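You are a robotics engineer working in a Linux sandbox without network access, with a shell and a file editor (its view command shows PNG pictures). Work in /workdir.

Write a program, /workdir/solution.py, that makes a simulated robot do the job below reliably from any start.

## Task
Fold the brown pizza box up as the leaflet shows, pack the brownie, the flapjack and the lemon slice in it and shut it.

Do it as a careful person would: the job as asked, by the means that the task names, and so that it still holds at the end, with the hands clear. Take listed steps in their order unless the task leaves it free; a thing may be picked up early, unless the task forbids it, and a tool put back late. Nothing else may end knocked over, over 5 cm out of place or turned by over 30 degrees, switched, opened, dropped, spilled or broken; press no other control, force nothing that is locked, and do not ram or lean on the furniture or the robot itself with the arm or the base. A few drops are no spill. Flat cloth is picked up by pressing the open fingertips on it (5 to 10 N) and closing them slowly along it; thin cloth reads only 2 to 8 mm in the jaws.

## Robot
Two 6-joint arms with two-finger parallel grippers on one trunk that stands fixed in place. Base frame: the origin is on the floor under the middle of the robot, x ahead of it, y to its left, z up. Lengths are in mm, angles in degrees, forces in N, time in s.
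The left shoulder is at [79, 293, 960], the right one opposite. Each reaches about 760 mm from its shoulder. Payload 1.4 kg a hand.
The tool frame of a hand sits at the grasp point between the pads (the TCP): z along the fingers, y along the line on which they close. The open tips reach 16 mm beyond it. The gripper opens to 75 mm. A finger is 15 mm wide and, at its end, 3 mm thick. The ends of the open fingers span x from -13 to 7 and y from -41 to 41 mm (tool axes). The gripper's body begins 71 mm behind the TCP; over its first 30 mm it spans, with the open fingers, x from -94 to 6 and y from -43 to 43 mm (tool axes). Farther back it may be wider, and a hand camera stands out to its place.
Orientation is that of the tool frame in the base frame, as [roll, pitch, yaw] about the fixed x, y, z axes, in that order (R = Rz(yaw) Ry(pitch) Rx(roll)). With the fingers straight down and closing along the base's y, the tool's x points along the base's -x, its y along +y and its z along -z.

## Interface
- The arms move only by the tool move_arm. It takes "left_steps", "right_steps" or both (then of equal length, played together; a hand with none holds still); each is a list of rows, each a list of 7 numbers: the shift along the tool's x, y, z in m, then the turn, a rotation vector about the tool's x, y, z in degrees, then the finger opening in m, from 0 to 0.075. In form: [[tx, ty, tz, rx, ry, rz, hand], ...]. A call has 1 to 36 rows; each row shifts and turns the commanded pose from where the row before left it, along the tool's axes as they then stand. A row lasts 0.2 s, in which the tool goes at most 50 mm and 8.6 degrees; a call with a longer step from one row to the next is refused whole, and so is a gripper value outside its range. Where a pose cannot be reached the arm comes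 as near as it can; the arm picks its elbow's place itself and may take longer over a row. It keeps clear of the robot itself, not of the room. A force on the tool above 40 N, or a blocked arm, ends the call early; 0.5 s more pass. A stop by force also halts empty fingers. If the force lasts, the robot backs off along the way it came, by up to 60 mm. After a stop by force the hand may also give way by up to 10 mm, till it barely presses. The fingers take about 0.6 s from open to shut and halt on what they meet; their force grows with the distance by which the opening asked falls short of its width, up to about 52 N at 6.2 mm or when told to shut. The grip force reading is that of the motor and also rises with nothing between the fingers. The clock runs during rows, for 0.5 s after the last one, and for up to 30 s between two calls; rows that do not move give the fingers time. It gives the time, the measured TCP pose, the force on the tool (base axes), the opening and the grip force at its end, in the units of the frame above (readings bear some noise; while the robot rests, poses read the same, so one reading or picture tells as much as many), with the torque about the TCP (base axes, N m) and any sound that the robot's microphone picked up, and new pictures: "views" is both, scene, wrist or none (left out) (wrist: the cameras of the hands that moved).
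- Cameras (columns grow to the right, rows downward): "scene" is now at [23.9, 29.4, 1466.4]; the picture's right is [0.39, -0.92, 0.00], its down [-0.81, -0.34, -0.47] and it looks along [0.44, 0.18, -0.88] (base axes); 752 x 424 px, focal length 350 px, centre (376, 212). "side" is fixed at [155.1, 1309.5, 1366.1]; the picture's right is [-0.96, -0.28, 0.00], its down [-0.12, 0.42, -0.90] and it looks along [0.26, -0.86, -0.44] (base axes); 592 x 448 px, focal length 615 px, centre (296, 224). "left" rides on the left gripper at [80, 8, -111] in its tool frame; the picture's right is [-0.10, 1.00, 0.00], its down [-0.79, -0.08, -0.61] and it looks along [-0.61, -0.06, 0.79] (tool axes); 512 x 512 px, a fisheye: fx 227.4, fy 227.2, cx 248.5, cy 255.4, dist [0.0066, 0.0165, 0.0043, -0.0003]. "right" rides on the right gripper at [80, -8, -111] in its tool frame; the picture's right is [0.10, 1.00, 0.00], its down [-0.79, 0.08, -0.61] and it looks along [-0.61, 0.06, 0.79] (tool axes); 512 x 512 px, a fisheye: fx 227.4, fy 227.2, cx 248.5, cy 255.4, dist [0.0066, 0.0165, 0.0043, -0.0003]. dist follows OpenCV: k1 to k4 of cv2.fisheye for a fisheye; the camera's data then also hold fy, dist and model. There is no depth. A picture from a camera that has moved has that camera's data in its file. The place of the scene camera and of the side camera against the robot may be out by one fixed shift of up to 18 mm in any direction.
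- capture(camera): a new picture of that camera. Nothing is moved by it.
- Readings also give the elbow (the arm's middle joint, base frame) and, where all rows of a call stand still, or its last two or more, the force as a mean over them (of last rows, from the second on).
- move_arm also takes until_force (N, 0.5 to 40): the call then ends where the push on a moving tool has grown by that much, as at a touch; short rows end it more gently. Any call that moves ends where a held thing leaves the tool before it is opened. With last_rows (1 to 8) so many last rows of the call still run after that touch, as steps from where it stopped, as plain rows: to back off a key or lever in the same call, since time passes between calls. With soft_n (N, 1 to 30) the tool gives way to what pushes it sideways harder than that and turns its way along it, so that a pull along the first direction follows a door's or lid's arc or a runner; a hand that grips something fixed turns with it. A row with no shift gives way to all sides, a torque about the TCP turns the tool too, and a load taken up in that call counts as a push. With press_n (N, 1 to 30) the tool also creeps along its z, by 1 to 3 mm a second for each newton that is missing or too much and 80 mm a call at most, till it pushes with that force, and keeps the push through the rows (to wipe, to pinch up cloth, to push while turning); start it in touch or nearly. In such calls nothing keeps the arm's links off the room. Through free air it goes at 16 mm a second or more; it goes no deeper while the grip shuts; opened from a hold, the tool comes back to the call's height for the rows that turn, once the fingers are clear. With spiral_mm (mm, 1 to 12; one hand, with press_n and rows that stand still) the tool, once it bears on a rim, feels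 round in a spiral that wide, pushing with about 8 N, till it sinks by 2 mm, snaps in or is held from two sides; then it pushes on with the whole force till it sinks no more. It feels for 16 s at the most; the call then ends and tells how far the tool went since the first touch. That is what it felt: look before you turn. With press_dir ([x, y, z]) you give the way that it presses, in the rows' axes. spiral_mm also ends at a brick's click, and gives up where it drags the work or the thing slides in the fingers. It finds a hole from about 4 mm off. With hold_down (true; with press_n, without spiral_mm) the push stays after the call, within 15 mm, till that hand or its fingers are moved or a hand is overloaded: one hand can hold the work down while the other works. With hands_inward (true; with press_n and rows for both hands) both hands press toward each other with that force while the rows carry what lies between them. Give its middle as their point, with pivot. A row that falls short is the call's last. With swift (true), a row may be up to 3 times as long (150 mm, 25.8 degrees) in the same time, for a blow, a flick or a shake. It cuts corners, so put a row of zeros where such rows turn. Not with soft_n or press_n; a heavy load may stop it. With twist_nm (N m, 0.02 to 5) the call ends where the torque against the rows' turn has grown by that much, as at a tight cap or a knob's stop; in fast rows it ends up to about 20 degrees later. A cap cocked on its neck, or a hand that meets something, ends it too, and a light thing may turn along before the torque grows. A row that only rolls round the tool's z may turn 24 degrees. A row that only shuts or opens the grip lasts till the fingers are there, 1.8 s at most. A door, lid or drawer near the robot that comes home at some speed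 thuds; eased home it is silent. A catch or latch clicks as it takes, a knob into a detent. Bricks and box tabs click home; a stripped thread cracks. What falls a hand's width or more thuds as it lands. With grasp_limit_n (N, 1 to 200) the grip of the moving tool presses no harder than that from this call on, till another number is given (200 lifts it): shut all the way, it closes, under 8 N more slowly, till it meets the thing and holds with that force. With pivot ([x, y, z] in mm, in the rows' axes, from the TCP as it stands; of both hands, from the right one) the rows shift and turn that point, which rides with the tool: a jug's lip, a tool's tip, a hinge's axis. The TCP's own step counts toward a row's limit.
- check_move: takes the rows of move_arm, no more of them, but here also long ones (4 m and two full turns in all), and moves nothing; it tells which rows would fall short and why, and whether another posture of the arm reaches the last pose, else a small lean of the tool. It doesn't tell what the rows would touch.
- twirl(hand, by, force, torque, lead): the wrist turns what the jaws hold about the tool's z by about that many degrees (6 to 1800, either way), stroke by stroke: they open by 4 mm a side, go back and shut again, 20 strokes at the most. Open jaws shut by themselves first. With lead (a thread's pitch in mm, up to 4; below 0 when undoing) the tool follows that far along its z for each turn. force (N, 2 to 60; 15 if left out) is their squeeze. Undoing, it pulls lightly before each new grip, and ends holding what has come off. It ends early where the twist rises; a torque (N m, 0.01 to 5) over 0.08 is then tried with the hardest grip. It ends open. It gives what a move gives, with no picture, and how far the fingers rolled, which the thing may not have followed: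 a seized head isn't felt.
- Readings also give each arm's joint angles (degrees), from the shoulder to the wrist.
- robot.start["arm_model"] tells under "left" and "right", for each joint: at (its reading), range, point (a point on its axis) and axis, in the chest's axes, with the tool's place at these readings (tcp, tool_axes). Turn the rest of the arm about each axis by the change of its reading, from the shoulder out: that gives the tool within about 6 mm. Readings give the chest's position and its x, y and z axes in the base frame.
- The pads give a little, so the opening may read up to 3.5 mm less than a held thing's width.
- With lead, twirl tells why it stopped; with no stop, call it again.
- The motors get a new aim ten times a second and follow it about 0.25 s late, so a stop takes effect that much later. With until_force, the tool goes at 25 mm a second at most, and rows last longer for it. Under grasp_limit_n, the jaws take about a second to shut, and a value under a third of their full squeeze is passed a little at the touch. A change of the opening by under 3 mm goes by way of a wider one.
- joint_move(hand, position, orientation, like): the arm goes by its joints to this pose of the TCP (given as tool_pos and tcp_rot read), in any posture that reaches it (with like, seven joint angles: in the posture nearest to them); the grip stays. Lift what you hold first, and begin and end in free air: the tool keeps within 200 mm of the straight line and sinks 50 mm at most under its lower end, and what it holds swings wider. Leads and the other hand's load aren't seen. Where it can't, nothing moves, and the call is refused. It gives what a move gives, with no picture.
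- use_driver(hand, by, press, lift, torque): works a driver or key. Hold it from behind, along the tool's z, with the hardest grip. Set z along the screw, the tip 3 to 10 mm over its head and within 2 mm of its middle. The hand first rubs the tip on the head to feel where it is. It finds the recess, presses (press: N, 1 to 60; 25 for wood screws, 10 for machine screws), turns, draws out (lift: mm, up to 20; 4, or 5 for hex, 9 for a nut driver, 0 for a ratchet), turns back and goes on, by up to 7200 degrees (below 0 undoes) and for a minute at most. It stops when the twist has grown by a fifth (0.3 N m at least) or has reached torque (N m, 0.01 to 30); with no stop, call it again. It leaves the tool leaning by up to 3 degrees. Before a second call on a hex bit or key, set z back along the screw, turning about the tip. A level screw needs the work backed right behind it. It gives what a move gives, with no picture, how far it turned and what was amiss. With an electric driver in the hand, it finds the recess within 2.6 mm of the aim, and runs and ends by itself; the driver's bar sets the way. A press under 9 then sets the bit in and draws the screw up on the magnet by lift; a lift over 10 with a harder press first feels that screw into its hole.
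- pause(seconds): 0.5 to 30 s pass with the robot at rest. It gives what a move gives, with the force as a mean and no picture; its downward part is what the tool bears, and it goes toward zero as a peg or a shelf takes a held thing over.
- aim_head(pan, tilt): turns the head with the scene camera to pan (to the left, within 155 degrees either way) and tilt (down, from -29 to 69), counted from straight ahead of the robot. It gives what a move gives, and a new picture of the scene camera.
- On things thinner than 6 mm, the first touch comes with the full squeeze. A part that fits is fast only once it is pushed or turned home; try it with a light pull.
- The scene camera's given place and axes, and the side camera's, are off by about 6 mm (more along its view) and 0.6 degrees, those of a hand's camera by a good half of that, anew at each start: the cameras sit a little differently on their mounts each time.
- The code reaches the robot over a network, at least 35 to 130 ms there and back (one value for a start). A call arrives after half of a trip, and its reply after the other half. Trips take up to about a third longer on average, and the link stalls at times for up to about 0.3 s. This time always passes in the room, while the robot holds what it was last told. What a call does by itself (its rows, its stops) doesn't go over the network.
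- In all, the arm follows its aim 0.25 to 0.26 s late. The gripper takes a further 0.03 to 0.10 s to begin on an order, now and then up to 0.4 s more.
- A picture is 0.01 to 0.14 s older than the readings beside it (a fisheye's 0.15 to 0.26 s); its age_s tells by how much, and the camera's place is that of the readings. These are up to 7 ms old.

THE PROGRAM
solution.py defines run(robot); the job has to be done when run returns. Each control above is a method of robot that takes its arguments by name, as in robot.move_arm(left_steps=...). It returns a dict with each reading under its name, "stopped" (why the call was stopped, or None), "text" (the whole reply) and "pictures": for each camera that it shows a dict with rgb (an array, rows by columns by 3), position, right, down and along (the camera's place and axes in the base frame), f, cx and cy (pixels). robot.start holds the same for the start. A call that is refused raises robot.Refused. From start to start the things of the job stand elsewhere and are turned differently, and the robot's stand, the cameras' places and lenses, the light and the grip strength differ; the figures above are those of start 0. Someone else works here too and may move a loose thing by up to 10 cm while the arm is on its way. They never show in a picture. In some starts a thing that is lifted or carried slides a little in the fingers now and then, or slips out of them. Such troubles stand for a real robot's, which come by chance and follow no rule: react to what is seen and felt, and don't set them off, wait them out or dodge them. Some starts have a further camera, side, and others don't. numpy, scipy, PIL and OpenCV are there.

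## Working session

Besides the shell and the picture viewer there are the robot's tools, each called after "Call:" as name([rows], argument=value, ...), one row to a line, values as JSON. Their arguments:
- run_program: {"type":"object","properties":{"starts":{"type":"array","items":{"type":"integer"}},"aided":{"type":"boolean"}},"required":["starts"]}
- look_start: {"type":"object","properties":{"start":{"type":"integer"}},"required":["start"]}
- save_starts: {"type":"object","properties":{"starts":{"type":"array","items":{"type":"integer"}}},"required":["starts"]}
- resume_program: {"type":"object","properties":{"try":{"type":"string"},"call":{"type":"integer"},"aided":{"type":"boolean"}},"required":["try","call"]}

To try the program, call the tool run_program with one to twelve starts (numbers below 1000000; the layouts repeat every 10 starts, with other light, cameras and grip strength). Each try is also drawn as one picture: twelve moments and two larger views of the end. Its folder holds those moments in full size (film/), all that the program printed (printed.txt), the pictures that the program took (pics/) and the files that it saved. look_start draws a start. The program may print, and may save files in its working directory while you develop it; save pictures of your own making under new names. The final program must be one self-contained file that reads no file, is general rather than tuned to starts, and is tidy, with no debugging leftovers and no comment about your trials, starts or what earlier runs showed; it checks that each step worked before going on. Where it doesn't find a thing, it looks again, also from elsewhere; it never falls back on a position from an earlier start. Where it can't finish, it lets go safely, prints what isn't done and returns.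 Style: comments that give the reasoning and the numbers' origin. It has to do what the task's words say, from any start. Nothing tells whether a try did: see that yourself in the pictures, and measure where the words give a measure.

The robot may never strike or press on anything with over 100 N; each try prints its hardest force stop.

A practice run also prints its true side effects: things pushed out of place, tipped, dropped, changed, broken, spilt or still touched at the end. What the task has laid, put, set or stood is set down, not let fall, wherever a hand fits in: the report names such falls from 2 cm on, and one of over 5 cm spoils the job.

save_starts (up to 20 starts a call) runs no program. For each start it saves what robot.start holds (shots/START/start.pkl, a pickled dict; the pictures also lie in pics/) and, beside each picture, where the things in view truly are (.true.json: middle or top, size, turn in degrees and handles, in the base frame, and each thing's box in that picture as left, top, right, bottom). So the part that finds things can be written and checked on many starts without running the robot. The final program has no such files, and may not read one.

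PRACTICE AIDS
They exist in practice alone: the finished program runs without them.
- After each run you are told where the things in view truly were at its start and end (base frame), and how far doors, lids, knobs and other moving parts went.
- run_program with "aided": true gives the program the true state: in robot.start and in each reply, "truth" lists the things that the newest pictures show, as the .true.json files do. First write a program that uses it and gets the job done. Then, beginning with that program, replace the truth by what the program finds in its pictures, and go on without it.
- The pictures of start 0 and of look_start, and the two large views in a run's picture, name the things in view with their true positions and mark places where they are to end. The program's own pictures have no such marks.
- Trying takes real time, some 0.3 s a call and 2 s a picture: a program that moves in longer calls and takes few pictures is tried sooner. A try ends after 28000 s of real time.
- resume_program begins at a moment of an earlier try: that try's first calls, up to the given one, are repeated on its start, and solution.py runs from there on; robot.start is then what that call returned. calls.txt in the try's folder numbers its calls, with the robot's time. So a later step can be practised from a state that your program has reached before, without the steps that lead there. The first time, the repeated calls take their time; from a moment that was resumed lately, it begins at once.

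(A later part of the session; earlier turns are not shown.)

```bash
cd /workdir; cat dev/a_core.py
```

```text
import copy
import re

import cv2
import numpy as np
from scipy.ndimage import gaussian_filter, map_coordinates
from scipy.optimize import least_squares
from scipy.spatial import ConvexHull
from scipy.spatial.transform import Rotation

HANDS = ('left', 'right')
SIDE = {'left': 1.0, 'right': -1.0}
UP = np.array([0.0, 0.0, 1.0])
TABLE = 740.0


class Failed(Exception):
    """A step did not work and cannot be put right."""


# ---------------------------------------------------------------- geometry

def vec(*a):
    return np.array(a, float)


def unit(v):
    v = np.asarray(v, float)
    return v / np.linalg.norm(v)


def turn(v):
    """Rotation matrix of a rotation vector in degrees."""
    return cv2.Rodrigues(np.radians(np.asarray(v, float)))[0]


def turn_of(R):
    return np.degrees(Rotation.from_matrix(R).as_rotvec())


def cosd(a):
    return np.cos(np.radians(a))


def sind(a):
    return np.sin(np.radians(a))


def frame(z, x):
    """Tool axes with the fingers along z and the camera as near to x as can be."""
    z = unit(z)
    x = unit(np.asarray(x, float) - z * np.dot(x, z))
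    return np.c_[x, np.cross(z, x), z]


# The arm's links, from arm_model with all joints turned back to zero.
RANGE = np.array([[-148, 173], [-88, 118], [2, 175], [-88, 88], [2, 178], [-118, 118]], float)
UPPER, FORE, KINK = 264.0, np.hypot(60, 245), np.degrees(np.arctan2(60, 245))


def links(hand, q):
    """Points on the six joint axes, the axes, and the TCP's pose, for a faultless arm."""
    s = SIDE[hand]
    steps = [(60, 300 * s, 960), (20, 0, 0), (0, 0, 264), (-60, 0, 245), (0, 0, 74), (0, 0, 0)]
    axes = [(0, 0, -s), (0, 1, 0), (0, 1, 0), (0, 1, 0), (-s, 0, 0), (0, 1, 0)]
    p, R, P, A = np.zeros(3), np.eye(3), [], []
    for step, axis, angle in zip(steps, axes, q):
        p = p + R @ step
        P.append(p)
        A.append(R @ axis)
        R = R @ turn(np.multiply(axis, angle))
    return (np.array(P), np.array(A), p + R @ (44, -166.3 * s, 0),
            R @ np.array([[1, 0, 0], [0, 0, -s], [0, s, 0]]))


def joints_for(hand, p, R):
    """Elbow-up joint angles for a TCP pose, and the room left to the nearest limit in degrees.
    The last 12 mm of the reach are not used: with a straight elbow, friction reads as 40 N."""
    s, x, z = SIDE[hand], R[:, 0], R[:, 2]
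    w = p - 166.3 * z - 44 * x - (60, 300 * s, 960)
    swing = np.arctan2(w[1], w[0])
    out = vec(np.cos(swing), np.sin(swing), 0)
    pitch = np.arctan2(z @ out, z[2]) % (2 * np.pi)
    r, h = w @ out - 20 - 74 * np.sin(pitch), w[2] - 74 * np.cos(pitch)
    bend = np.arccos(np.clip((r * r + h * h - UPPER ** 2 - FORE ** 2) / (2 * UPPER * FORE), -1, 1))
    lean = np.arctan2(r, h) - np.arctan2(FORE * np.sin(bend), UPPER + FORE * np.cos(bend))
    x0 = np.cos(pitch) * out - np.sin(pitch) * UP
    q = np.degrees([-s * swing, lean, bend, pitch - lean - bend,
                    np.arccos(np.clip(s * (z[0] * out[1] - z[1] * out[0]), -1, 1)),
                    -s * np.arctan2(np.cross(x0, x) @ z, x0 @ x)]) + vec(0, 0, KINK, -KINK, 0, 0)
    return q, min((q - RANGE[:, 0]).min(), (RANGE[:, 1] - q).min(), (UPPER + FORE - np.hypot(r, h) - 12) / 1.5)


# ---------------------------------------------------------------- the arms

TIP = vec(0, 0, 16)                                   # middle of the fingers' ends, from the TCP
PLAY = vec(0.17, 0.0, 0.0, 0.13, 0.22, 0.26)          # half the gears' backlash, degrees
STIFF = np.radians(vec(80, 80, 80, 10, 10, 10))       # joint stiffness, N m a degree
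BASE_MIDDLE = vec(400, 0, 800)


class Arm:
    """One arm: how it differs from a faultless one, its friction, and what it was last told.

    All poses outside this class are true poses of the fingers' ends ("the tip")."""

    def __init__(self, hand, reading):
        self.hand = hand
        self.fault = np.zeros(18)      # joint zeros (6), shift and turn of the base (6) and of the camera (6)
        self.fingers = np.zeros(3)     # where the camera sees the tip, against where it should be
        self.drag = np.array([[0.4, 1.2, 1.1, 0.8, 0.7, 0.6]] * 2)   # lag by friction, going down and going up
        self.way = np.zeros(6)         # the way that each joint last went
        self.gap = 75.0
        self.read(reading)
        self.told = self.q.copy()
        self.aim = self.pose()
        self.aim_q = self.q.copy()
        self.push = np.zeros(6)

    def read(self, reading):
        """The pose reads finer than the joint angles, so the joints are taken from it."""
        R = Rotation.from_euler('xyz', reading[self.hand + '_tcp_rot'], degrees=True).as_matrix()
        self.q = joints_for(self.hand, vec(*reading[self.hand + '_tool_pos']), R)[0]
        self.force = vec(*reading.get(self.hand + '_mean force', reading[self.hand + '_contact_force']))
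        self.opening = reading[self.hand + '_finger_gap']

    def mount(self, q, way, fault):
        """True pose of the tool frame that the camera's data refer to."""
        _, _, p, R = links(self.hand, q + fault[:6] - PLAY * way)
        B = turn(fault[9:12])
        p, R = B @ (p - BASE_MIDDLE) + BASE_MIDDLE + fault[6:9], B @ R
        return p + R @ fault[12:15], R @ turn(fault[15:18])

    def pose(self, q=None):
        p, R = self.mount(self.q if q is None else q, self.way, self.fault)
        return p + R @ (TIP + self.fingers), R

    def solve(self, p, R):
        """Joint readings (backlash aside) that bring the tip to a pose, and the room left."""
        f = self.fault
        Rf = R @ turn(f[15:18]).T
        pf = p - R @ (TIP + self.fingers) - Rf @ f[12:15]
        B = turn(f[9:12])
        q, room = joints_for(self.hand, B.T @ (pf - f[6:9] - BASE_MIDDLE) + BASE_MIDDLE, B.T @ Rf)
        q = q - f[:6]
        return q, min(room, (q - RANGE[:, 0]).min(), (RANGE[:, 1] - q).min())

    def order(self, p, R, push):
        """The joint order that brings the tip to a pose: past it by each joint's friction,
        and by the give of the soft joints under the force that the tip is to exert."""
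        q, room = self.solve(p, R)
        if room < 0:
            raise Failed('the %s hand cannot reach %s' % (self.hand, np.round(p)))
        step = q - self.aim_q
        self.way = np.clip(self.way + step / 0.12, -1, 1)
        self.aim, self.aim_q, self.push = (p, R), q, push
        P, A, tcp, axes = links(self.hand, q)
        give = (np.cross(A, (tcp + axes @ TIP - P) / 1000) @ push[:3] + A @ push[3:]) / STIFF
        q = q + self.way * (PLAY + np.where(self.way > 0, self.drag[1], self.drag[0]))
        # An arm counts as blocked once it stays about 110 mm behind its order.
        for share in np.arange(1, 0, -0.03):
            if np.linalg.norm(links(self.hand, q + share * give)[2] - tcp) < 100:
                break
        return q + share * give

    def force_for(self, shift):
        """The change of push that would move the tip so far, were it free."""
        P, A, tcp, axes = links(self.hand, self.q)
        J = np.cross(A, tcp + axes @ TIP - P)
        return np.linalg.solve(J.T @ (J * np.radians(1 / STIFF)[:, None]) / 1000, shift)

    def rows_to(self, q, gap):
        """Rows from the last order to a new one; one row, unless that would be too long."""
        _, _, p0, R0 = links(self.hand, self.told)
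        _, _, p1, R1 = links(self.hand, q)
        spin = turn_of(R0.T @ R1)
        self.told, self.gap = q, gap
        return R0.T @ (p1 - p0), spin, gap


def cut_rows(shift, spin, gap, n):
    return [[*(turn(spin * i / n).T @ shift / n / 1000), *(spin / n), gap / 1000] for i in range(n)]


class Way:
    """A pose on a hand's way. speed is in mm a row; push is the force that the hand is to exert
    (at the tip, or at the point `at`), and twist a torque on top of it.
    The tip goes there in a straight line or, if `free`, by turning each joint evenly."""

    def __init__(self, p, R, gap=None, speed=35.0, push=(0, 0, 0), at=None, twist=(0, 0, 0), free=False):
        self.p, self.R, self.gap, self.speed, self.free = vec(*p), R, gap, speed, free
        self.push = np.r_[push, vec(*twist) + (0 if at is None else np.cross(at - self.p, push) / 1000)]


class Body:
    """Moves the hands along ways given in true coordinates."""

    def __init__(self, robot):
        self.robot = robot
        self.last = robot.start
        self.arms = {h: Arm(h, robot.start) for h in HANDS}
        self.heard = ''

    def call(self, name, **args):
        reply = getattr(self.robot, name)(**args)
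        if 'left_tool_pos' in reply:
            self.last = reply
            for arm in self.arms.values():
                arm.read(reply)
        self.heard += ' '.join(line for line in reply['text'].split('\n') if 'sound' in line or 'hear' in line)
        return reply

    def orders(self, hand, ways):
        arm, out = self.arms[hand], []
        gap = arm.gap
        for w in ways:
            (p0, R0), push0, gap0 = arm.aim, arm.push, gap
            gap = gap if w.gap is None else w.gap
            spin = turn_of(R0.T @ w.R)
            n = int(np.ceil(max(np.linalg.norm(w.p - p0) / w.speed, np.linalg.norm(spin) / min(7.0, 2.5 + w.speed / 4),
                                np.linalg.norm((w.push - push0) * (1, 1, 1, 5, 5, 5)) / 3.0, abs(gap - gap0) / 25.0, 1)))
            q0, q1 = arm.aim_q, arm.solve(w.p, w.R)[0]
            for t in np.arange(1, n + 1) / n:
                p, R = p0 + (w.p - p0) * t, R0 @ turn(spin * t)
                if w.free and t < 1:
                    p, R = arm.pose(q0 + (q1 - q0) * t + PLAY * arm.way)
                out.append((arm.order(p, R, push0 + (w.push - push0) * t), gap0 + (gap - gap0) * t))
        return out

    def play(self, orders, rest=1, carrying=False, **options):
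        """Sends joint orders as rows, both hands in step."""
        count, done = max(len(o) for o in orders.values()) + rest, 0
        while done < count:
            rows, owner = {h: [] for h in orders}, []
            while done < count and len(owner) < 30:
                legs = {h: self.arms[h].rows_to(*o[min(done, len(o) - 1)]) for h, o in orders.items()}
                n = max(int(max(np.linalg.norm(s) / 49.0, np.linalg.norm(r) / 8.4)) + 1 for s, r, _ in legs.values())
                for h in orders:
                    rows[h] += cut_rows(*legs[h], n)
                owner += [done] * n
                done += 1
            reply = self.call('move_arm', **{h + '_steps': r for h, r in rows.items()}, **options)
            why = reply['stopped'] or ''.join(line for line in reply['text'].split('\n') if 'out of reach' in line)
            if not why:
                continue
            if reply['stopped']:      # a stop lets both arms go slack
                orders = {h: orders.get(h, [(arm.told, arm.gap)]) for h, arm in self.arms.items()}
            for h in orders:
                self.arms[h].told = self.arms[h].q.copy()
            if 'held thing' in why and not carrying:
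                # Card that touches both fingers counts as held; its coming free is no mishap.
                row = re.search(r'row (\d+)', why)
                done = min(owner[min(int(row[1]), len(owner)) - 1] if row else done, count - 1)
                continue
            for h in orders:
                arm = self.arms[h]
                arm.aim, arm.aim_q, arm.push = arm.pose(), arm.q.copy(), np.zeros(6)
            raise Failed('a move was cut short: ' + why)

    def move(self, rest=1, left=None, right=None, **options):
        ways = {h: w if isinstance(w, list) else [w] for h, w in zip(HANDS, (left, right)) if w}
        self.play({h: self.orders(h, w) for h, w in ways.items()}, rest, **options)

    def release(self, hand, way, **options):
        """Opens the fingers and waits till they read so: a hand that rose sooner would take the work along."""
        for _ in range(3):
            self.move(**{hand: way}, rest=3, **options)
            if self.arms[hand].opening > way.gap - 8:
                return
        raise Failed('the %s fingers do not open' % hand)

    def miss(self, hand):
        arm = self.arms[hand]
        return arm.pose()[0] - arm.aim[0]

    def settle(self, *hands, within=1.0):
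        """In free air: nudges each joint that has stuck short of its aim, or slid past it."""
        for _ in range(3):
            orders = {}
            for h in hands:
                arm = self.arms[h]
                if np.linalg.norm(self.miss(h)) < within:
                    continue
                left = arm.aim_q + PLAY * arm.way - arm.q
                q = arm.told.copy()
                for j in np.nonzero(abs(left) > 0.06)[0]:
                    s = np.sign(left[j])
                    if (arm.told[j] - arm.q[j]) * s > 0.6 * arm.drag[int(s > 0), j]:
                        q[j] += left[j]
                    else:
                        q[j] = arm.aim_q[j] + s * (PLAY[j] + 0.9 * arm.drag[int(s > 0), j])
                    arm.way[j] = s
                orders[h] = [(q, arm.gap)]
            if not orders:
                return
            before = {h: self.arms[h].q.copy() for h in orders}
            self.play(orders, rest=0)
            for h in orders:
                self.learn_drag(h, before[h], 0.08)

    def learn_drag(self, hand, before, least):
        """A joint that has just crept toward its order lags it by exactly its friction."""
        arm = self.arms[hand]
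        for j in range(6):
            s = np.sign(arm.q[j] - before[j])
            lag = (arm.told[j] - arm.q[j]) * s
            if abs(arm.q[j] - before[j]) > least and s == arm.way[j] and 0 < lag < 2.5:
                arm.drag[int(s > 0), j] += 0.35 * (lag - arm.drag[int(s > 0), j])
```

```bash
cd /workdir; cat dev/f_fold.py
```

```text
# ---------------------------------------------------------------- folding the base

EARS_PLACE = (415, 112, 2)


def fold_axes(box, name, lean, flip=1, pitch=0.0):
    """Jaws across a crease, fingers square to the parent panel, then leaning the way that it folds."""
    _, A, _, N = crease(box, name)
    return turn(A * lean) @ frame(-N, A * flip) @ turn((0, pitch, 0))


def lowest(R, gap=0.0):
    """How far the lowest corner of the fingers' ends lies below their middle."""
    return max(-(R @ vec(x, y, 0))[2] for x in (-6, 7) for y in (-gap / 2 - 3, gap / 2 + 3))


class Flap:
    """Poses of shut fingers at the free edge of a flap that swings up about a crease of the base."""

    def __init__(self, box, name, length, along, flip, pitch=0.0):
        self.box, self.name, self.length, self.flip, self.pitch = box, name, length, flip, pitch
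        self.C, self.A, self.O, _ = crease(box, name, along)
        self.force = 245 / length
        self.under = min(length / 5.5, 25)

    def way(self, angle, tilt, under=0.0, off=0.0, z=0.0, inward=0.0, fold=0.0, down=0.0, **more):
        d = turn(self.A * angle) @ self.O
        n = np.cross(self.A, d)
        p = self.C + self.length * d - FACE * n - under * (UP if angle < 90 else d) + (off + 3) * self.O + z * UP
        pitch = self.pitch * min((p[2] - TABLE) / 85, 1)
        return Way(p, fold_axes(self.box, self.name, tilt, self.flip, pitch), 0, push=fold * n - inward * d - down * UP, **more)


class Folder(Eyes):
    def least_lean(self, hand, points, roll=0.0, aside=0.0):
        """The least lean from the shoulder at which a hand gets to all the points with room to spare."""
        for lean in np.arange(0, 61, 2.0):
            if all(self.arms[hand].solve(p, hand_axes(hand, p, lean, aside, roll))[1] > 14 for p in points):
                return lean
        raise Failed('the %s hand cannot reach %s' % (hand, np.round(points[0])))

    def slide(self, goal, press=8.0):
        start = self.box.place
        goal = goal + np.clip(0.25 * (goal - start), (-5, -5, -5), (5, 5, 5))
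        boxes = [Box(*place) for place in np.linspace(start, goal, int(self.box.distance(goal) / 8) + 2)]
        hover, come, drag, leave = {}, {}, {}, {}
        near = (-40, -170) if self.box.angles['front'] + self.curl() < 15 else (-25, -55)      # on the front flap while it lies flat
        for hand, spot in (('left', (8, 128, FACE)), ('right', (*near, FACE))):
            points = [b.at(*spot) for b in boxes]
            lean = self.least_lean(hand, [p + 80 * UP for p in points])
            axes = [hand_axes(hand, p, lean) for p in points]
            points = [p + lowest(R) * UP for p, R in zip(points, axes)]
            hover[hand] = Way(points[0] + 80 * UP, axes[0], 0, free=True)
            come[hand] = [Way(points[0] + 8 * UP, axes[0], speed=20), Way(points[0], axes[0], speed=4), Way(points[0], axes[0], push=-press * UP)]
            drag[hand] = [Way(p, R, push=press * (0.45 * unit(p - o) - UP)) for p, o, R in zip(points[1:], points, axes[1:])]
            drag[hand].append(Way(points[-1], axes[-1], push=-press * UP))
            leave[hand] = [Way(points[-1], axes[-1]), Way(points[-1] + 90 * UP, axes[-1])]
        self.move(**hover, rest=2)
        self.confirm('left')
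        self.move(**come)
        self.move(**drag, rest=2)
        self.box.place = goal
        for h in HANDS: where(self, h, 'slid')   #D
        self.move(**leave)
        self.park('right')

    def bring(self, *goal, within=12):
        self.insist('sliding the box', lambda: self.box.distance(goal) < within, lambda: self.slide(vec(*goal)), self.look)

    def hold(self, hand, spot, out, aside=0.0, roll=0.0, press=16.0, gap=0.0):
        """Pins the blank to the table with the fingers' ends."""
        p = self.box.at(*spot, FACE)
        R = hand_axes(hand, p, out, aside, roll)
        p = p + lowest(R, gap) * UP
        self.move(**{hand: Way(p + 85 * UP, R, gap, free=True)}, rest=2)
        self.confirm(hand)
        self.move(**{hand: [Way(p + 8 * UP, R, speed=25), Way(p, R, speed=4), Way(p, R, push=-press * UP)]})
        self.pin = hand, p, R, press

    def brace(self, force):
        """The pinning hand's order for taking a sideways force as well."""
        hand, p, R, press = self.pin
        return {hand: Way(p, R, push=force - press * UP)}

    def unpin(self):
        hand, p, R, _ = self.pin
        self.move(**{hand: [Way(p, R), Way(p + 85 * UP, R)]})
        self.park(hand)

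    def bears(self, hand, flap):
        """Whether the fingers still push on the flap: once they slip off, the arm catches up with its order."""
        arm = self.arms[hand]
        LOG('   bears', (links(hand, arm.q)[2] - links(hand, arm.told)[2]) @ flap.O)   #D
        return (links(hand, arm.q)[2] - links(hand, arm.told)[2]) @ flap.O > 8

    def back_off(self, hand, flap):
        p, R = self.arms[hand].pose()
        self.move(**{hand: [Way(p, R), Way(p + 25 * UP, R), flap.way(0, 0, off=12, z=p[2] - TABLE + 25)]}, **self.brace(0 * UP))

    def lift_edge(self, hand, flap, end, until, rise, shove=9.5):
        """Runs the fingers' ends along the table into the edge of a flat flap, and draws the edge up by friction."""
        way = end.way
        self.move(**{hand: [way(0, 7, off=9, z=70, free=True), way(0, 7, off=9, z=8, speed=20)]})
        self.settle(hand, within=2)
        self.move(**{hand: [way(0, 7, off=8, speed=4), way(0, 7, off=8, down=3), way(0, 7, down=3, inward=1, speed=4)]}, rest=0)
        self.move(**{hand: way(0, 7, down=2.5, inward=shove)}, **self.brace(shove / 3 * flap.O))
        where(self, hand, 'engaged')   #D
        # Once the flap slopes, less of a shove keeps the edge from slipping, and more would topple it like a strut.
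        self.move(**{hand: [way(t, 7, z=min(t / 2, rise), inward=shove * np.interp(t, (15, 45), (1, 0.55)),
                                fold=0.8 * end.force * min(t / 12, 0.9 + t / 180)) for t in np.linspace(0, until, 15)[1:]]})
        where(self, hand, 'lifted'); show(self, 'lifted', hand)   #D
        if self.bears(hand, flap):
            angle = np.degrees(np.arcsin(min((self.arms[hand].pose()[0] - end.C)[2] / end.length, 1)))
            self.move(**{hand: [way(angle, 7, fold=0.4 * end.force), way(angle / 2, 3, off=12)]}, **self.brace(0 * UP))
        else:
            self.back_off(hand, flap)

    def scoop(self, hand, flap, end, until, rise, lifted):
        """Gets a flat flap up to about 55 degrees. Friction on its edge lifts `end`, the flap or its last
        part, far enough for a crease to take a set; then the fingers come again, behind the edge."""
        way, inward = flap.way, 2.5 + 0.85 * flap.force
        for attempt in range(4):
            if lifted and not attempt:
                self.move(**{hand: way(0, -5, off=10, z=70, free=True)})
            else:
                self.lift_edge(hand, flap, end, until, rise)
            self.move(**{hand: [way(0, -5, off=10, z=10, speed=15), way(0, -5, off=8, down=1, speed=5), way(0, -5, down=1, speed=6),
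                                way(0, -5, down=1, inward=inward)]}, **self.brace(0.4 * inward * flap.O))
            where(self, hand, 'under'); show(self, '', hand)   #D
            self.move(**{hand: [way(t, -5, min(flap.under, t), inward=inward * np.interp(t, (20, 45), (1, 0.6)),
                                    fold=flap.force * np.clip((t - 9) / 15, 0, 1)) for t in range(6, 55, 4)]})
            where(self, hand, 'second'); show(self, 'second', hand)   #D
            if self.bears(hand, flap):
                return
            self.back_off(hand, flap)
        raise Failed('the %s would not come up' % flap.name)

    def push_home(self, hand, toward, most):
        """Pushes harder until the tip has got as far as it was told to. The arm gives about 5 mm a newton."""
        arm = self.arms[hand]
        (p, R), push, more = arm.aim, arm.push[:3], 0
        for _ in range(4):
            short = -self.miss(hand) @ toward
            if short < 1.5 or more >= most:
                break
            more = min(more + 0.3 + 0.2 * short, most)
            self.move(**{hand: Way(p, R, push=push + more * toward)})

    def raise_side(self, name, hand, along, flip, pin):
        flap, first = Flap(self.box, name, 53.2, along, flip), self.box.angles[name]
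        way = flap.way
        self.move(**{hand: way(0, 5, off=12, z=100, free=True)})
        self.hold(*pin)
        if first < 40:
            self.scoop(hand, flap, flap, 42, 4, first > 9)
            self.move(**{hand: [way(t, -5, 8, inward=max(0, (75 - t) / 10), fold=4.6) for t in np.arange(60, 125, 8)]})
        else:      # a side that has been up before pushes back like a spring
            self.move(**{hand: [way(first, -5, 14, off=18, z=45), way(first, -5, 14, off=18, speed=15)]
                         + [way(t, -5, np.interp(t, (100, 124), (14, 10)), fold=4.6 * min((t - first) / 55, 1)) for t in np.linspace(first, 124, 9)]})
        where(self, hand, 'over'); show(self, 'over', hand)   #D
        self.move(**{hand: [way(t, -5, 8, fold=4.6 + (t - 122) / 25) for t in range(130, 149, 6)]}, **self.brace(1.5 * flap.O))
        self.push_home(hand, turn(flap.A * 238) @ flap.O, 4)
        where(self, hand, 'home'); show(self, 'home', hand)   #D
        self.call('pause', seconds=10)
        self.move(**{hand: [way(t, -5, 8, fold=(t - 80) / 20) for t in (135, 115, 95)] + [way(80, -5, 5, off=8), way(80, -2, off=8, z=50)]},
                  **self.brace(0 * UP))
        self.park(hand)
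        self.unpin()
        # Its ears have been bent outward a little, against the table.
        self.box.angles.update({name: 87, 'front ear' + name[-1]: -8, 'back ear' + name[-1]: -8})

    def sides_place(self):
        """Turned so that each hand gets at one side; the near side's edge needs the table under it."""
        return max(417, self.edge + 95), 130, 38

    def place_blank(self):
        """The second survey is made where the folding will be done, so the arms are known best there."""
        self.bring(*self.sides_place())
        self.survey(POSTURES)

    def fold_sides(self):
        for name, how in (('side-', ('right', -72, 1, ('left', (8, -72), 27, -27, -23))),
                          ('side+', ('left', 70, -1, ('right', (-2, 70), 28, -3, -95)))):
            def step():
                self.bring(*self.sides_place())
                self.raise_side(name, *how)
            self.insist('raising a side', lambda: self.box.angles[name] > 82, step, lambda: self.look(name))
            mark(self, name)   #D

    def push_ear(self, hand, name, roll, until=143):
        C, A, O, N = crease(self.box, name)
        C = C + A * (TABLE + 20 - C[2]) / A[2]
        R = hand_axes(hand, C, self.least_lean(hand, [C + 50 * turn(A * t) @ O + 40 * UP for t in (-30, 30, 90, 145)], roll), 0, roll)
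        outer = -np.sign(R[:, 1] @ N)
        corners = [R @ vec(7, outer * y, -h) for h in (0, 28) for y in (15, 18 + 0.27 * h)]

        def way(angle, force=0.0, z=0.0, **more):
            d = turn(A * angle) @ O
            n = np.cross(A, d)
            r = np.interp(angle, (30, 90), (48, 43))
            return Way(C + r * d - (max(n @ c for c in corners) + FACE) * n - (d @ corners[0]) * d + z * UP, R, 30, push=force * n, **more)
        first = self.box.angles[name] - 16
        self.move(**{hand: [way(first, z=50, free=True), way(first, z=40)]})
        self.settle(hand, within=2)
        self.move(**{hand: [way(first, speed=15)] + [way(t, np.clip((t - first - 12) / 8, 0, 1.8)) for t in np.linspace(first + 10, until, 19)]})
        where(self, hand, name); show(self, '', hand)   #D
        self.call('pause', seconds=8)
        self.move(**{hand: [way(until - 25, 1), way(95), way(65), way(65, z=55)]})

    def stand_corner(self, hand, name, roll):
        """Folding an ear pushes its side outward; a push on their corner stands it up again."""
        C, A, O, N = crease(self.box, name)
        inward = unit(N * (1, 1, 0))
        p = C + A * (TABLE + 20 - C[2]) / A[2] + 20 * UP - 6 * O - 7 * inward
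        R = hand_axes(hand, p, self.least_lean(hand, [p - 18 * inward + 40 * UP], roll), 0, roll)
        self.move(**{hand: [Way(p - 18 * inward + 35 * UP, R, 0, free=True), Way(p - 18 * inward, R, speed=20), Way(p, R, speed=8),
                            Way(p + 5 * inward, R, push=3.5 * inward)]}, rest=4)
        where(self, hand, 'nudge'); show(self, '', hand)   #D
        self.move(**{hand: [Way(p - 15 * inward, R), Way(p - 15 * inward + 40 * UP, R)]})

    def fold_ears(self):
        # The check looks from the box's other end: from straight above, an ear is only a line.
        for end, hand, rolls, pin, y in (('back ear', 'left', (-75, -100), ('right', (0, -82), 27), -60),
                                         ('front ear', 'right', (90, 100), ('left', (0, 75), 20), 25)):
            def amiss():
                return [(s, roll) for s, roll in zip('+-', rolls) if self.box.angles[end + s] < 75 or self.box.angles['side' + s] < 80]

            def step():
                self.bring(*EARS_PLACE)
                self.hold(*pin, press=19, gap=70)
                for s, roll in amiss():
                    if self.box.angles[end + s] < 75:
                        self.push_ear(hand, end + s, roll)
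                    self.stand_corner(hand, end + s, roll)
                    self.box.angles.update({end + s: 88, 'side' + s: 85})
                self.park(hand)
                self.unpin()
            self.insist('folding the ears in', lambda: not amiss(), step, lambda: self.look(end + '+', end + '-', y=y))
            mark(self, end)   #D

    def clicks(self):
        return self.heard.count('click')

    def curl(self):
        return self.box.angles['top'] + self.box.angles['inner']

    def pinch(self, hand, way, come, first, gap=60):
        """Brings the fingers round a flap's edge, by way of the angles `come`, and shuts them on it."""
        self.move(**{hand: [way(t, 48, gap, free=t == come[0]) for t in come]})
        self.settle(hand, within=2)
        self.move(**{hand: way(first)})
        self.move(**{hand: way(first, gap=0)}, rest=4)
        fingers(self, hand, 'pinched'); show(self, '', hand)   #D
        if self.arms[hand].opening < 0.6:
            self.move(**{hand: way(first, 48)})
            raise Failed('the fingers did not get the card')

    def straighten_front(self):
        """A strip that has curled in an earlier go would only curl further under a push. So it is pinched,
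        stood upright, and let spring back."""
        box = self.box

        def way(state, out=0.0, gap=None, **more):
            front, curl = state
            now = box.moved(front=front, top=curl, inner=0)
            R = fold_axes(box, 'front', np.clip(front + curl - 90, -42, 5), 1, -12)
            return Way(now.point('inner', -12, -184)[0] - out * R[:, 2], R, gap, **more)
        first = box.angles['front'], self.curl()
        self.pinch('right', way, [first], first, 44)
        self.move(right=[way(state, speed=8, push=min(state[0] / 25, 3) * box.R[:, 1]) for state in np.linspace(first, (90, -10), 16)[1:]])
        fingers(self, 'right', 'straight'); show(self, '', 'right', True)   #D
        self.call('pause', seconds=6)
        self.move(right=[way(state) for state in np.linspace((90, -10), (38, 10), 8)[1:]])
        self.release('right', way((38, 10), gap=30))
        self.move(right=way((38, 10), 48))
        show(self, 'let go', 'right', True)   #D
        box.angles.update(front=36, top=10, inner=0)

    def raise_front(self):
        """Stands the front wall against the ears, by the far edge of the strip that hangs on it."""
        box, flap = self.box, Flap(self.box, 'front', 111, -12, 1, -15)
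        first, last = 60, 90
        if self.curl() > 28:
            self.straighten_front()
        if box.angles['front'] + self.curl() < 40:
            self.scoop('right', flap, Flap(box, 'inner', 51.1, -12, 1), 50, 9, box.angles['front'] + self.curl() > 15)
        else:      # it has sprung back from an earlier go, and stands in an arch
            edge = box.point('inner', -12, -207.6)[0] - flap.C
            flap = Flap(box, 'front', np.linalg.norm(edge), -12, 1, -15)
            first = np.degrees(np.arctan2(edge[2], edge @ flap.O))
            last = first + 90 - box.angles['front']
            self.move(right=[flap.way(first, -5, 15, off=28, z=50, free=True), flap.way(first, -5, 15, off=28, speed=15)])
        self.move(right=[flap.way(t, -5, 22, inward=np.interp(t, (40, 60, 80), (2.5, 2, 0)), fold=2.0) for t in np.linspace(first, last, 7)])
        where(self, 'right', 'up'); show(self, 'up', 'right'); mark(self, 'G'); induce(self, 'up')   #D
        if -self.miss('right') @ flap.O > 11:      # with nothing to push on, the arm runs ahead
            raise Failed("the finger went over the inner wall's edge")

    def roll_over(self):
        """One finger's back leads the inner wall over; the jaws open so that the other stays outside the front wall."""
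        (C, A, O, _), arm = crease(self.box, 'front', -12), self.arms['right']

        def way(t):
            d, n = turn(A * t) @ UP, turn(A * t) @ -O
            # The finger starts low on the 51 mm strip, as the soft arm may run ahead and off its edge.
            lead = C + WALL * UP + 6.9 * turn(A * t / 2) @ UP + np.interp(t, (30, 75), (29, 37)) * d - FACE * n
            tilt = np.interp(t, (0, 60, 90, 120, 160), (-5, -25, -25, -14, 0))
            inward = turn(A * tilt) @ -O
            lead = lead - np.interp(t, (70, 110), (3, 0)) * inward
            gap = max(((C - lead) @ O + FACE) / cosd(tilt) + np.interp(t, (10, 45, 88, 115), (0, 15, 15, 0)), 0)
            push = np.interp(t, (0, 15, 70), (2, 4.4, 5.2)) * (max(cosd(t), 0.1) * -O - 1.15 * sind(t) * UP)
            return Way(lead - gap / 2 * inward, fold_axes(self.box, 'front', tilt, 1, np.interp(t, (60, 150), (-15, -7.5))), gap, push=push)
        for part in np.array_split(np.arange(7.5, 151, 7.5), 5):
            if part[-1] > self.curl():
                self.move(right=[way(t) for t in part if t > self.curl()])
                if part[-1] > 80:
                    self.push_home('right', -UP, 8)
                fingers(self, 'right', part[-1]); show(self, '', 'right'); induce(self, part[-1])   #D
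                if part[-1] == 60 and self.miss('right') @ O > 11:
                    raise Failed('the finger slipped off the inner wall')
            if part[-1] == 90:
                self.unpin()
        # The tabs have to ride over the floor, and that takes the whole grip at the inner wall's very edge.
        # With 32 mm between them the fingers get down there before the tabs touch.
        for _ in range(3):
            p, R = arm.pose()[0], way(180).R
            p = vec(*(p - (32 - arm.opening) / 2 * O)[:2], TABLE + CARD + 1)
            self.move(right=Way(p, R, 32, speed=4, push=-7 * UP), rest=2)
            self.push_home('right', -UP, 8)
            fingers(self, 'right', 'low'); show(self, '', 'right')   #D
            self.move(right=[Way(p, R, push=-UP), Way(p + 6 * O, R, 18, speed=2), Way(p + 10 * O, R, 0)], rest=7)
            fingers(self, 'right', 'squeezed'); show(self, '', 'right'); mark(self, 'H')   #D
            if arm.opening < 11:
                break
        if not 6 < arm.opening < 11:
            raise Failed('the inner wall did not close on the ears')
        self.box.angles.update({'front': 90, 'top': 80, 'inner': 100}, **{n: 90 for n in CREASES if 'side' in n or 'ear' in n})

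    def lock_roll(self):
        """Begins with the roll in the jaws. The tabs lie over their slots only while it is squeezed, so the
        fingers slide down it with a light grip, and their friction draws the inner wall down."""
        arm = self.arms['right']
        p, R = arm.pose()
        high, low = vec(*p[:2], TABLE + 24), vec(*p[:2], TABLE + 4)
        if p[2] < TABLE + 15:
            self.release('right', Way(p, R, 26))
            self.move(right=Way(high, R, speed=8))
            self.move(right=Way(high, R, 0), rest=4)
        fingers(self, 'right', 'high'); show(self, '', 'right', True)   #D
        self.move(right=Way(high, R, push=-18 * UP), rest=4)
        fingers(self, 'right', 'borne'); show(self, '', 'right', True)   #D
        self.move(right=Way(low, R, push=-18 * UP, speed=4), rest=6, grasp_limit_n=16)
        fingers(self, 'right', 'slid'); show(self, '', 'right', True)   #D
        self.move(right=Way(low, R), rest=2)
        p, R = arm.pose()
        self.release('right', Way(p, R, 45), grasp_limit_n=200)
        self.move(right=Way(vec(*p[:2], TABLE + 103), R))
        show(self, 'open', 'right', True)   #D
        if self.clicks() < 2:
            self.press_roll(vec(*p[:2], TABLE + 58))
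        self.park('right')

    def press_roll(self, top):
        """Sets the shut fingers across the roll's top and bears down, for tabs that have caught but not clicked."""
        arm, Y = self.arms['right'], self.box.R[:, 1]
        top, across = top + Y, frame(-UP, -Y) @ turn((12, 0, 0))
        self.move(right=[Way(top + 45 * UP, across, 0), Way(top + 8 * UP, across)])
        self.settle('right', within=1)
        if arm.opening > 1:
            raise Failed('the inner wall has sprung up again')
        self.move(right=[Way(top, across, speed=3), Way(top, across, push=-4 * UP)])
        fingers(self, 'right', 'on top')   #D
        top = arm.pose()[0]
        for force in (12, 19):
            self.move(right=Way(top, across, push=-force * UP), rest=6)
            fingers(self, 'right', force)   #D
            if self.clicks() > 1:
                break
        self.move(right=[Way(top, across), Way(top + 45 * UP, across)])

    def wall_way(self, z, **more):
        """The right hand's pose over the rolled wall."""
        return Way(self.box.at(-10, -93.2, z), self.box.R @ frame(-UP, (-1, 0, 0)) @ turn((0, -18, 0)), **more)

    def grip_wall(self, z):
        self.move(right=self.wall_way(110, gap=45, free=True), rest=2)
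        self.box = self.confirm('right')
        self.move(right=self.wall_way(66))
        self.settle('right', within=2)
        self.move(right=self.wall_way(z, speed=15))
        self.settle('right', within=1.5)
        self.move(right=self.wall_way(z, gap=0), rest=4)
        fingers(self, 'right', 'wall')   #D
        if not 5 < self.arms['right'].opening < 12:
            raise Failed('the fingers did not get the front wall')

    def look_at_front(self):
        """From any one place the inner wall may be seen edge-on, so a loose one is looked at from two."""
        if self.clicks() > 1:
            return self.look()
        self.move(right=self.look_way('right', self.box.at(0, -190, 180)), rest=2)
        self.look('front', hand='right', also=[self.hand_view('right')])

    def fold_front(self):
        def step():
            if self.curl() > 165:
                self.grip_wall(24)
            else:
                self.fold_ears()
                self.bring(*EARS_PLACE, within=22)
                self.hold('left', (0, 50), 10, gap=70)
                self.raise_front()
                self.roll_over()
            self.lock_roll()
        self.insist('locking the front wall', lambda: self.clicks() > 1 and self.curl() > 165, step, self.look_at_front)
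```

```bash
cd /workdir; ./sum 077; for s in 40 44 45 50 52 53 55 57 58 49 51 56; do echo "== $s"; ./lg 077_start$s 170 | awk '/MARK K6/{f=1} /MARK K7/{f=0} f' | grep -E 'engaged|lifted|bears|under|second| up |!!' | head -24; done | head -230
```

```text
077_start40 K10 call 567 t 1248.3
      1 !! locking the front wall the front would not come up
      1 !! locking the front wall the finger went over the inner wall's edge
      1 !! locking the front wall a move was cut short: stopped in row 7 (right hand): the force on the tool passed its limit at 40 N (the readings are from a
077_start44 G call 428 t 999.8
      1 !! locking the front wall the front would not come up
      1 !! locking the front wall the inner wall did not close on the ears
      4 !! locking the front wall the finger went over the inner wall's edge
      1 !! roll the front wall over the ears locking the front wall did not work
077_start45 K10 call 602 t 1333.1
      1 !! locking the front wall the front would not come up
      1 !! locking the front wall a move was cut short: stopped in row 18 (right hand): the force on the tool passed its limit at 40 N (the readings are from 
      1 !! locking the front wall a move was cut short: stopped in row 9 (right hand): the force on the tool passed its limit at 40 N (the readings are from a
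      1 !! locking the front wall the inner wall did not close on the ears
077_start49 K10 call 494 t 1043.6
077_start50 K10 call 554 t 1173.7
      1 !! locking the front wall the front would not come up
      1 !! packing the lemon slice a move was cut short: stopped in row 1 (right hand): the force on the tool passed its limit at 40 N (the readings are from 
077_start51 K10 call 522 t 1172.4
      1 !! folding the ears in a move was cut short: stopped in row 6 (right hand): the force on the tool passed its limit at 40 N (the readings are from afte
      1 !! locking the front wall INDUCED up
      1 !! folding the lid's wing the fingers did not get the card
077_start52 K10 call 589 t 1311.1
      1 !! locking the front wall the front would not come up
      1 !! locking the front wall INDUCED 60.0
      1 !! packing the flapjack the fingers did not get the flapjack across its width
077_start53 K10 call 541 t 1167.8
      1 !! locking the front wall the front would not come up
      1 !! locking the front wall INDUCED 90.0
077_start55 K10 call 546 t 1214.8
      1 !! locking the front wall the finger went over the inner wall's edge
077_start56 K10 call 626 t 1274.8
      1 !! folding the lid's wing the fingers did not get the card
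      5 !! folding the lid's flap the fingers did not get the card
      1 !! packing the flapjack a move was cut short: stopped in row 17 (right hand): the held thing left the tool; the commanded pose is now the measured one
077_start57 K10 call 557 t 1240.5
      1 !! locking the front wall the finger went over the inner wall's edge
      1 !! locking the front wall INDUCED 150.0
      1 !! locking the front wall a move was cut short: stopped in row 8 (right hand): the force on the tool passed its limit at 40 N (the readings are from a
077_start58 K10 call 548 t 1154.2
      1 !! locking the front wall the finger went over the inner wall's edge
      1 !! shutting the lid INDUCED half
== 40
 362 half up grip 51.8 gap 2.2 tips [-30.8 233.2 214.5] [-30.8 234.8 213.] F [3.2 3.4 -0.4]
 364 lid up grip 52.1 gap 2.2 tips [-28.7 25.7 242.2] [-28.7 27.9 242.4] F [-1.1 6.7 -2.4]
== 44
== 45
 397 half up grip 57.9 gap 2.2 tips [-32.8 233.3 212.] [-32.8 234.9 210.5] F [3.5 3.6 0.6]
 399 lid up grip 58.3 gap 2.2 tips [-29.4 30.7 238.8] [-29.3 32.9 239.1] F [-2.3 7.2 -3.7]
== 50
 332 half up grip 51.9 gap 2.1 tips [-32.2 234.1 214.5] [-32.2 235.7 213.1] F [1.3 3.6 0.]
 334 lid up grip 51.6 gap 2.1 tips [-28.7 30.3 239.4] [-28.7 32.4 239.6] F [-0.2 7.9 -3.]
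== 52
 358 half up grip 57.4 gap 2.1 tips [-29.9 233.7 214.7] [-29.9 235.2 213.3] F [3.2 4. -0.3]
 360 lid up grip 57.3 gap 2.1 tips [-25.7 28.3 241.6] [-25.7 30.4 241.9] F [-1.1 7.4 -3.4]
== 53
 336 half up grip 52.1 gap 1.9 tips [-32.4 233.3 218.1] [-32.3 234.7 216.8] F [-0.2 1.3 -4.2]
 338 lid up grip 52.1 gap 1.9 tips [-33.7 28.5 243.1] [-33.6 30.3 243.3] F [-3.9 6.7 -4.9]
== 55
 352 half up grip 57.6 gap 2.3 tips [-30.4 233.4 215.3] [-30.4 235.1 213.7] F [3.3 3.6 1.]
 354 lid up grip 58.3 gap 2.3 tips [-27.3 27.1 241.2] [-27.3 29.4 241.4] F [-1.6 6.6 -2.3]
== 57
 362 half up grip 59.1 gap 2.2 tips [-31.3 235.2 213.7] [-31.3 236.8 212.2] F [2.8 4.2 0.9]
 364 lid up grip 59.1 gap 2.2 tips [-28.4 28.7 240.4] [-28.4 30.8 240.6] F [-0.5 6.4 -3.1]
== 58
 333 half up grip 52.1 gap 2.1 tips [-32. 233.3 217.1] [-31.9 234.8 215.6] F [2.9 3.2 1.5]
 335 lid up grip 52 gap 2.1 tips [-31. 28.7 243.] [-31. 30.8 243.3] F [-2.1 7.7 -3.8]
== 49
 281 half up grip 54 gap 2.2 tips [-33.5 231.8 211.2] [-33.5 233.4 209.7] F [1.9 2.9 -0.4]
 283 lid up grip 54.2 gap 2.2 tips [-30.5 28.8 238.3] [-30.5 31. 238.6] F [-1.1 7.2 -4.6]
== 51
 305 half up grip 50.9 gap 2 tips [-29.9 234.5 212.8] [-29.8 236. 211.4] F [2.6 3.8 -0.2]
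 307 lid up grip 50.9 gap 2 tips [-27. 28.5 239.7] [-27. 30.5 239.9] F [-1.1 7. -2.6]
== 56
 273 half up grip 53.6 gap 2.1 tips [-27.4 233.3 216.1] [-27.3 234.9 214.7] F [3.7 3.8 -0.2]
 275 lid up grip 53.6 gap 2.1 tips [-27.9 29.3 240.1] [-27.9 31.4 240.3] F [-3.1 6.6 -3.5]
```

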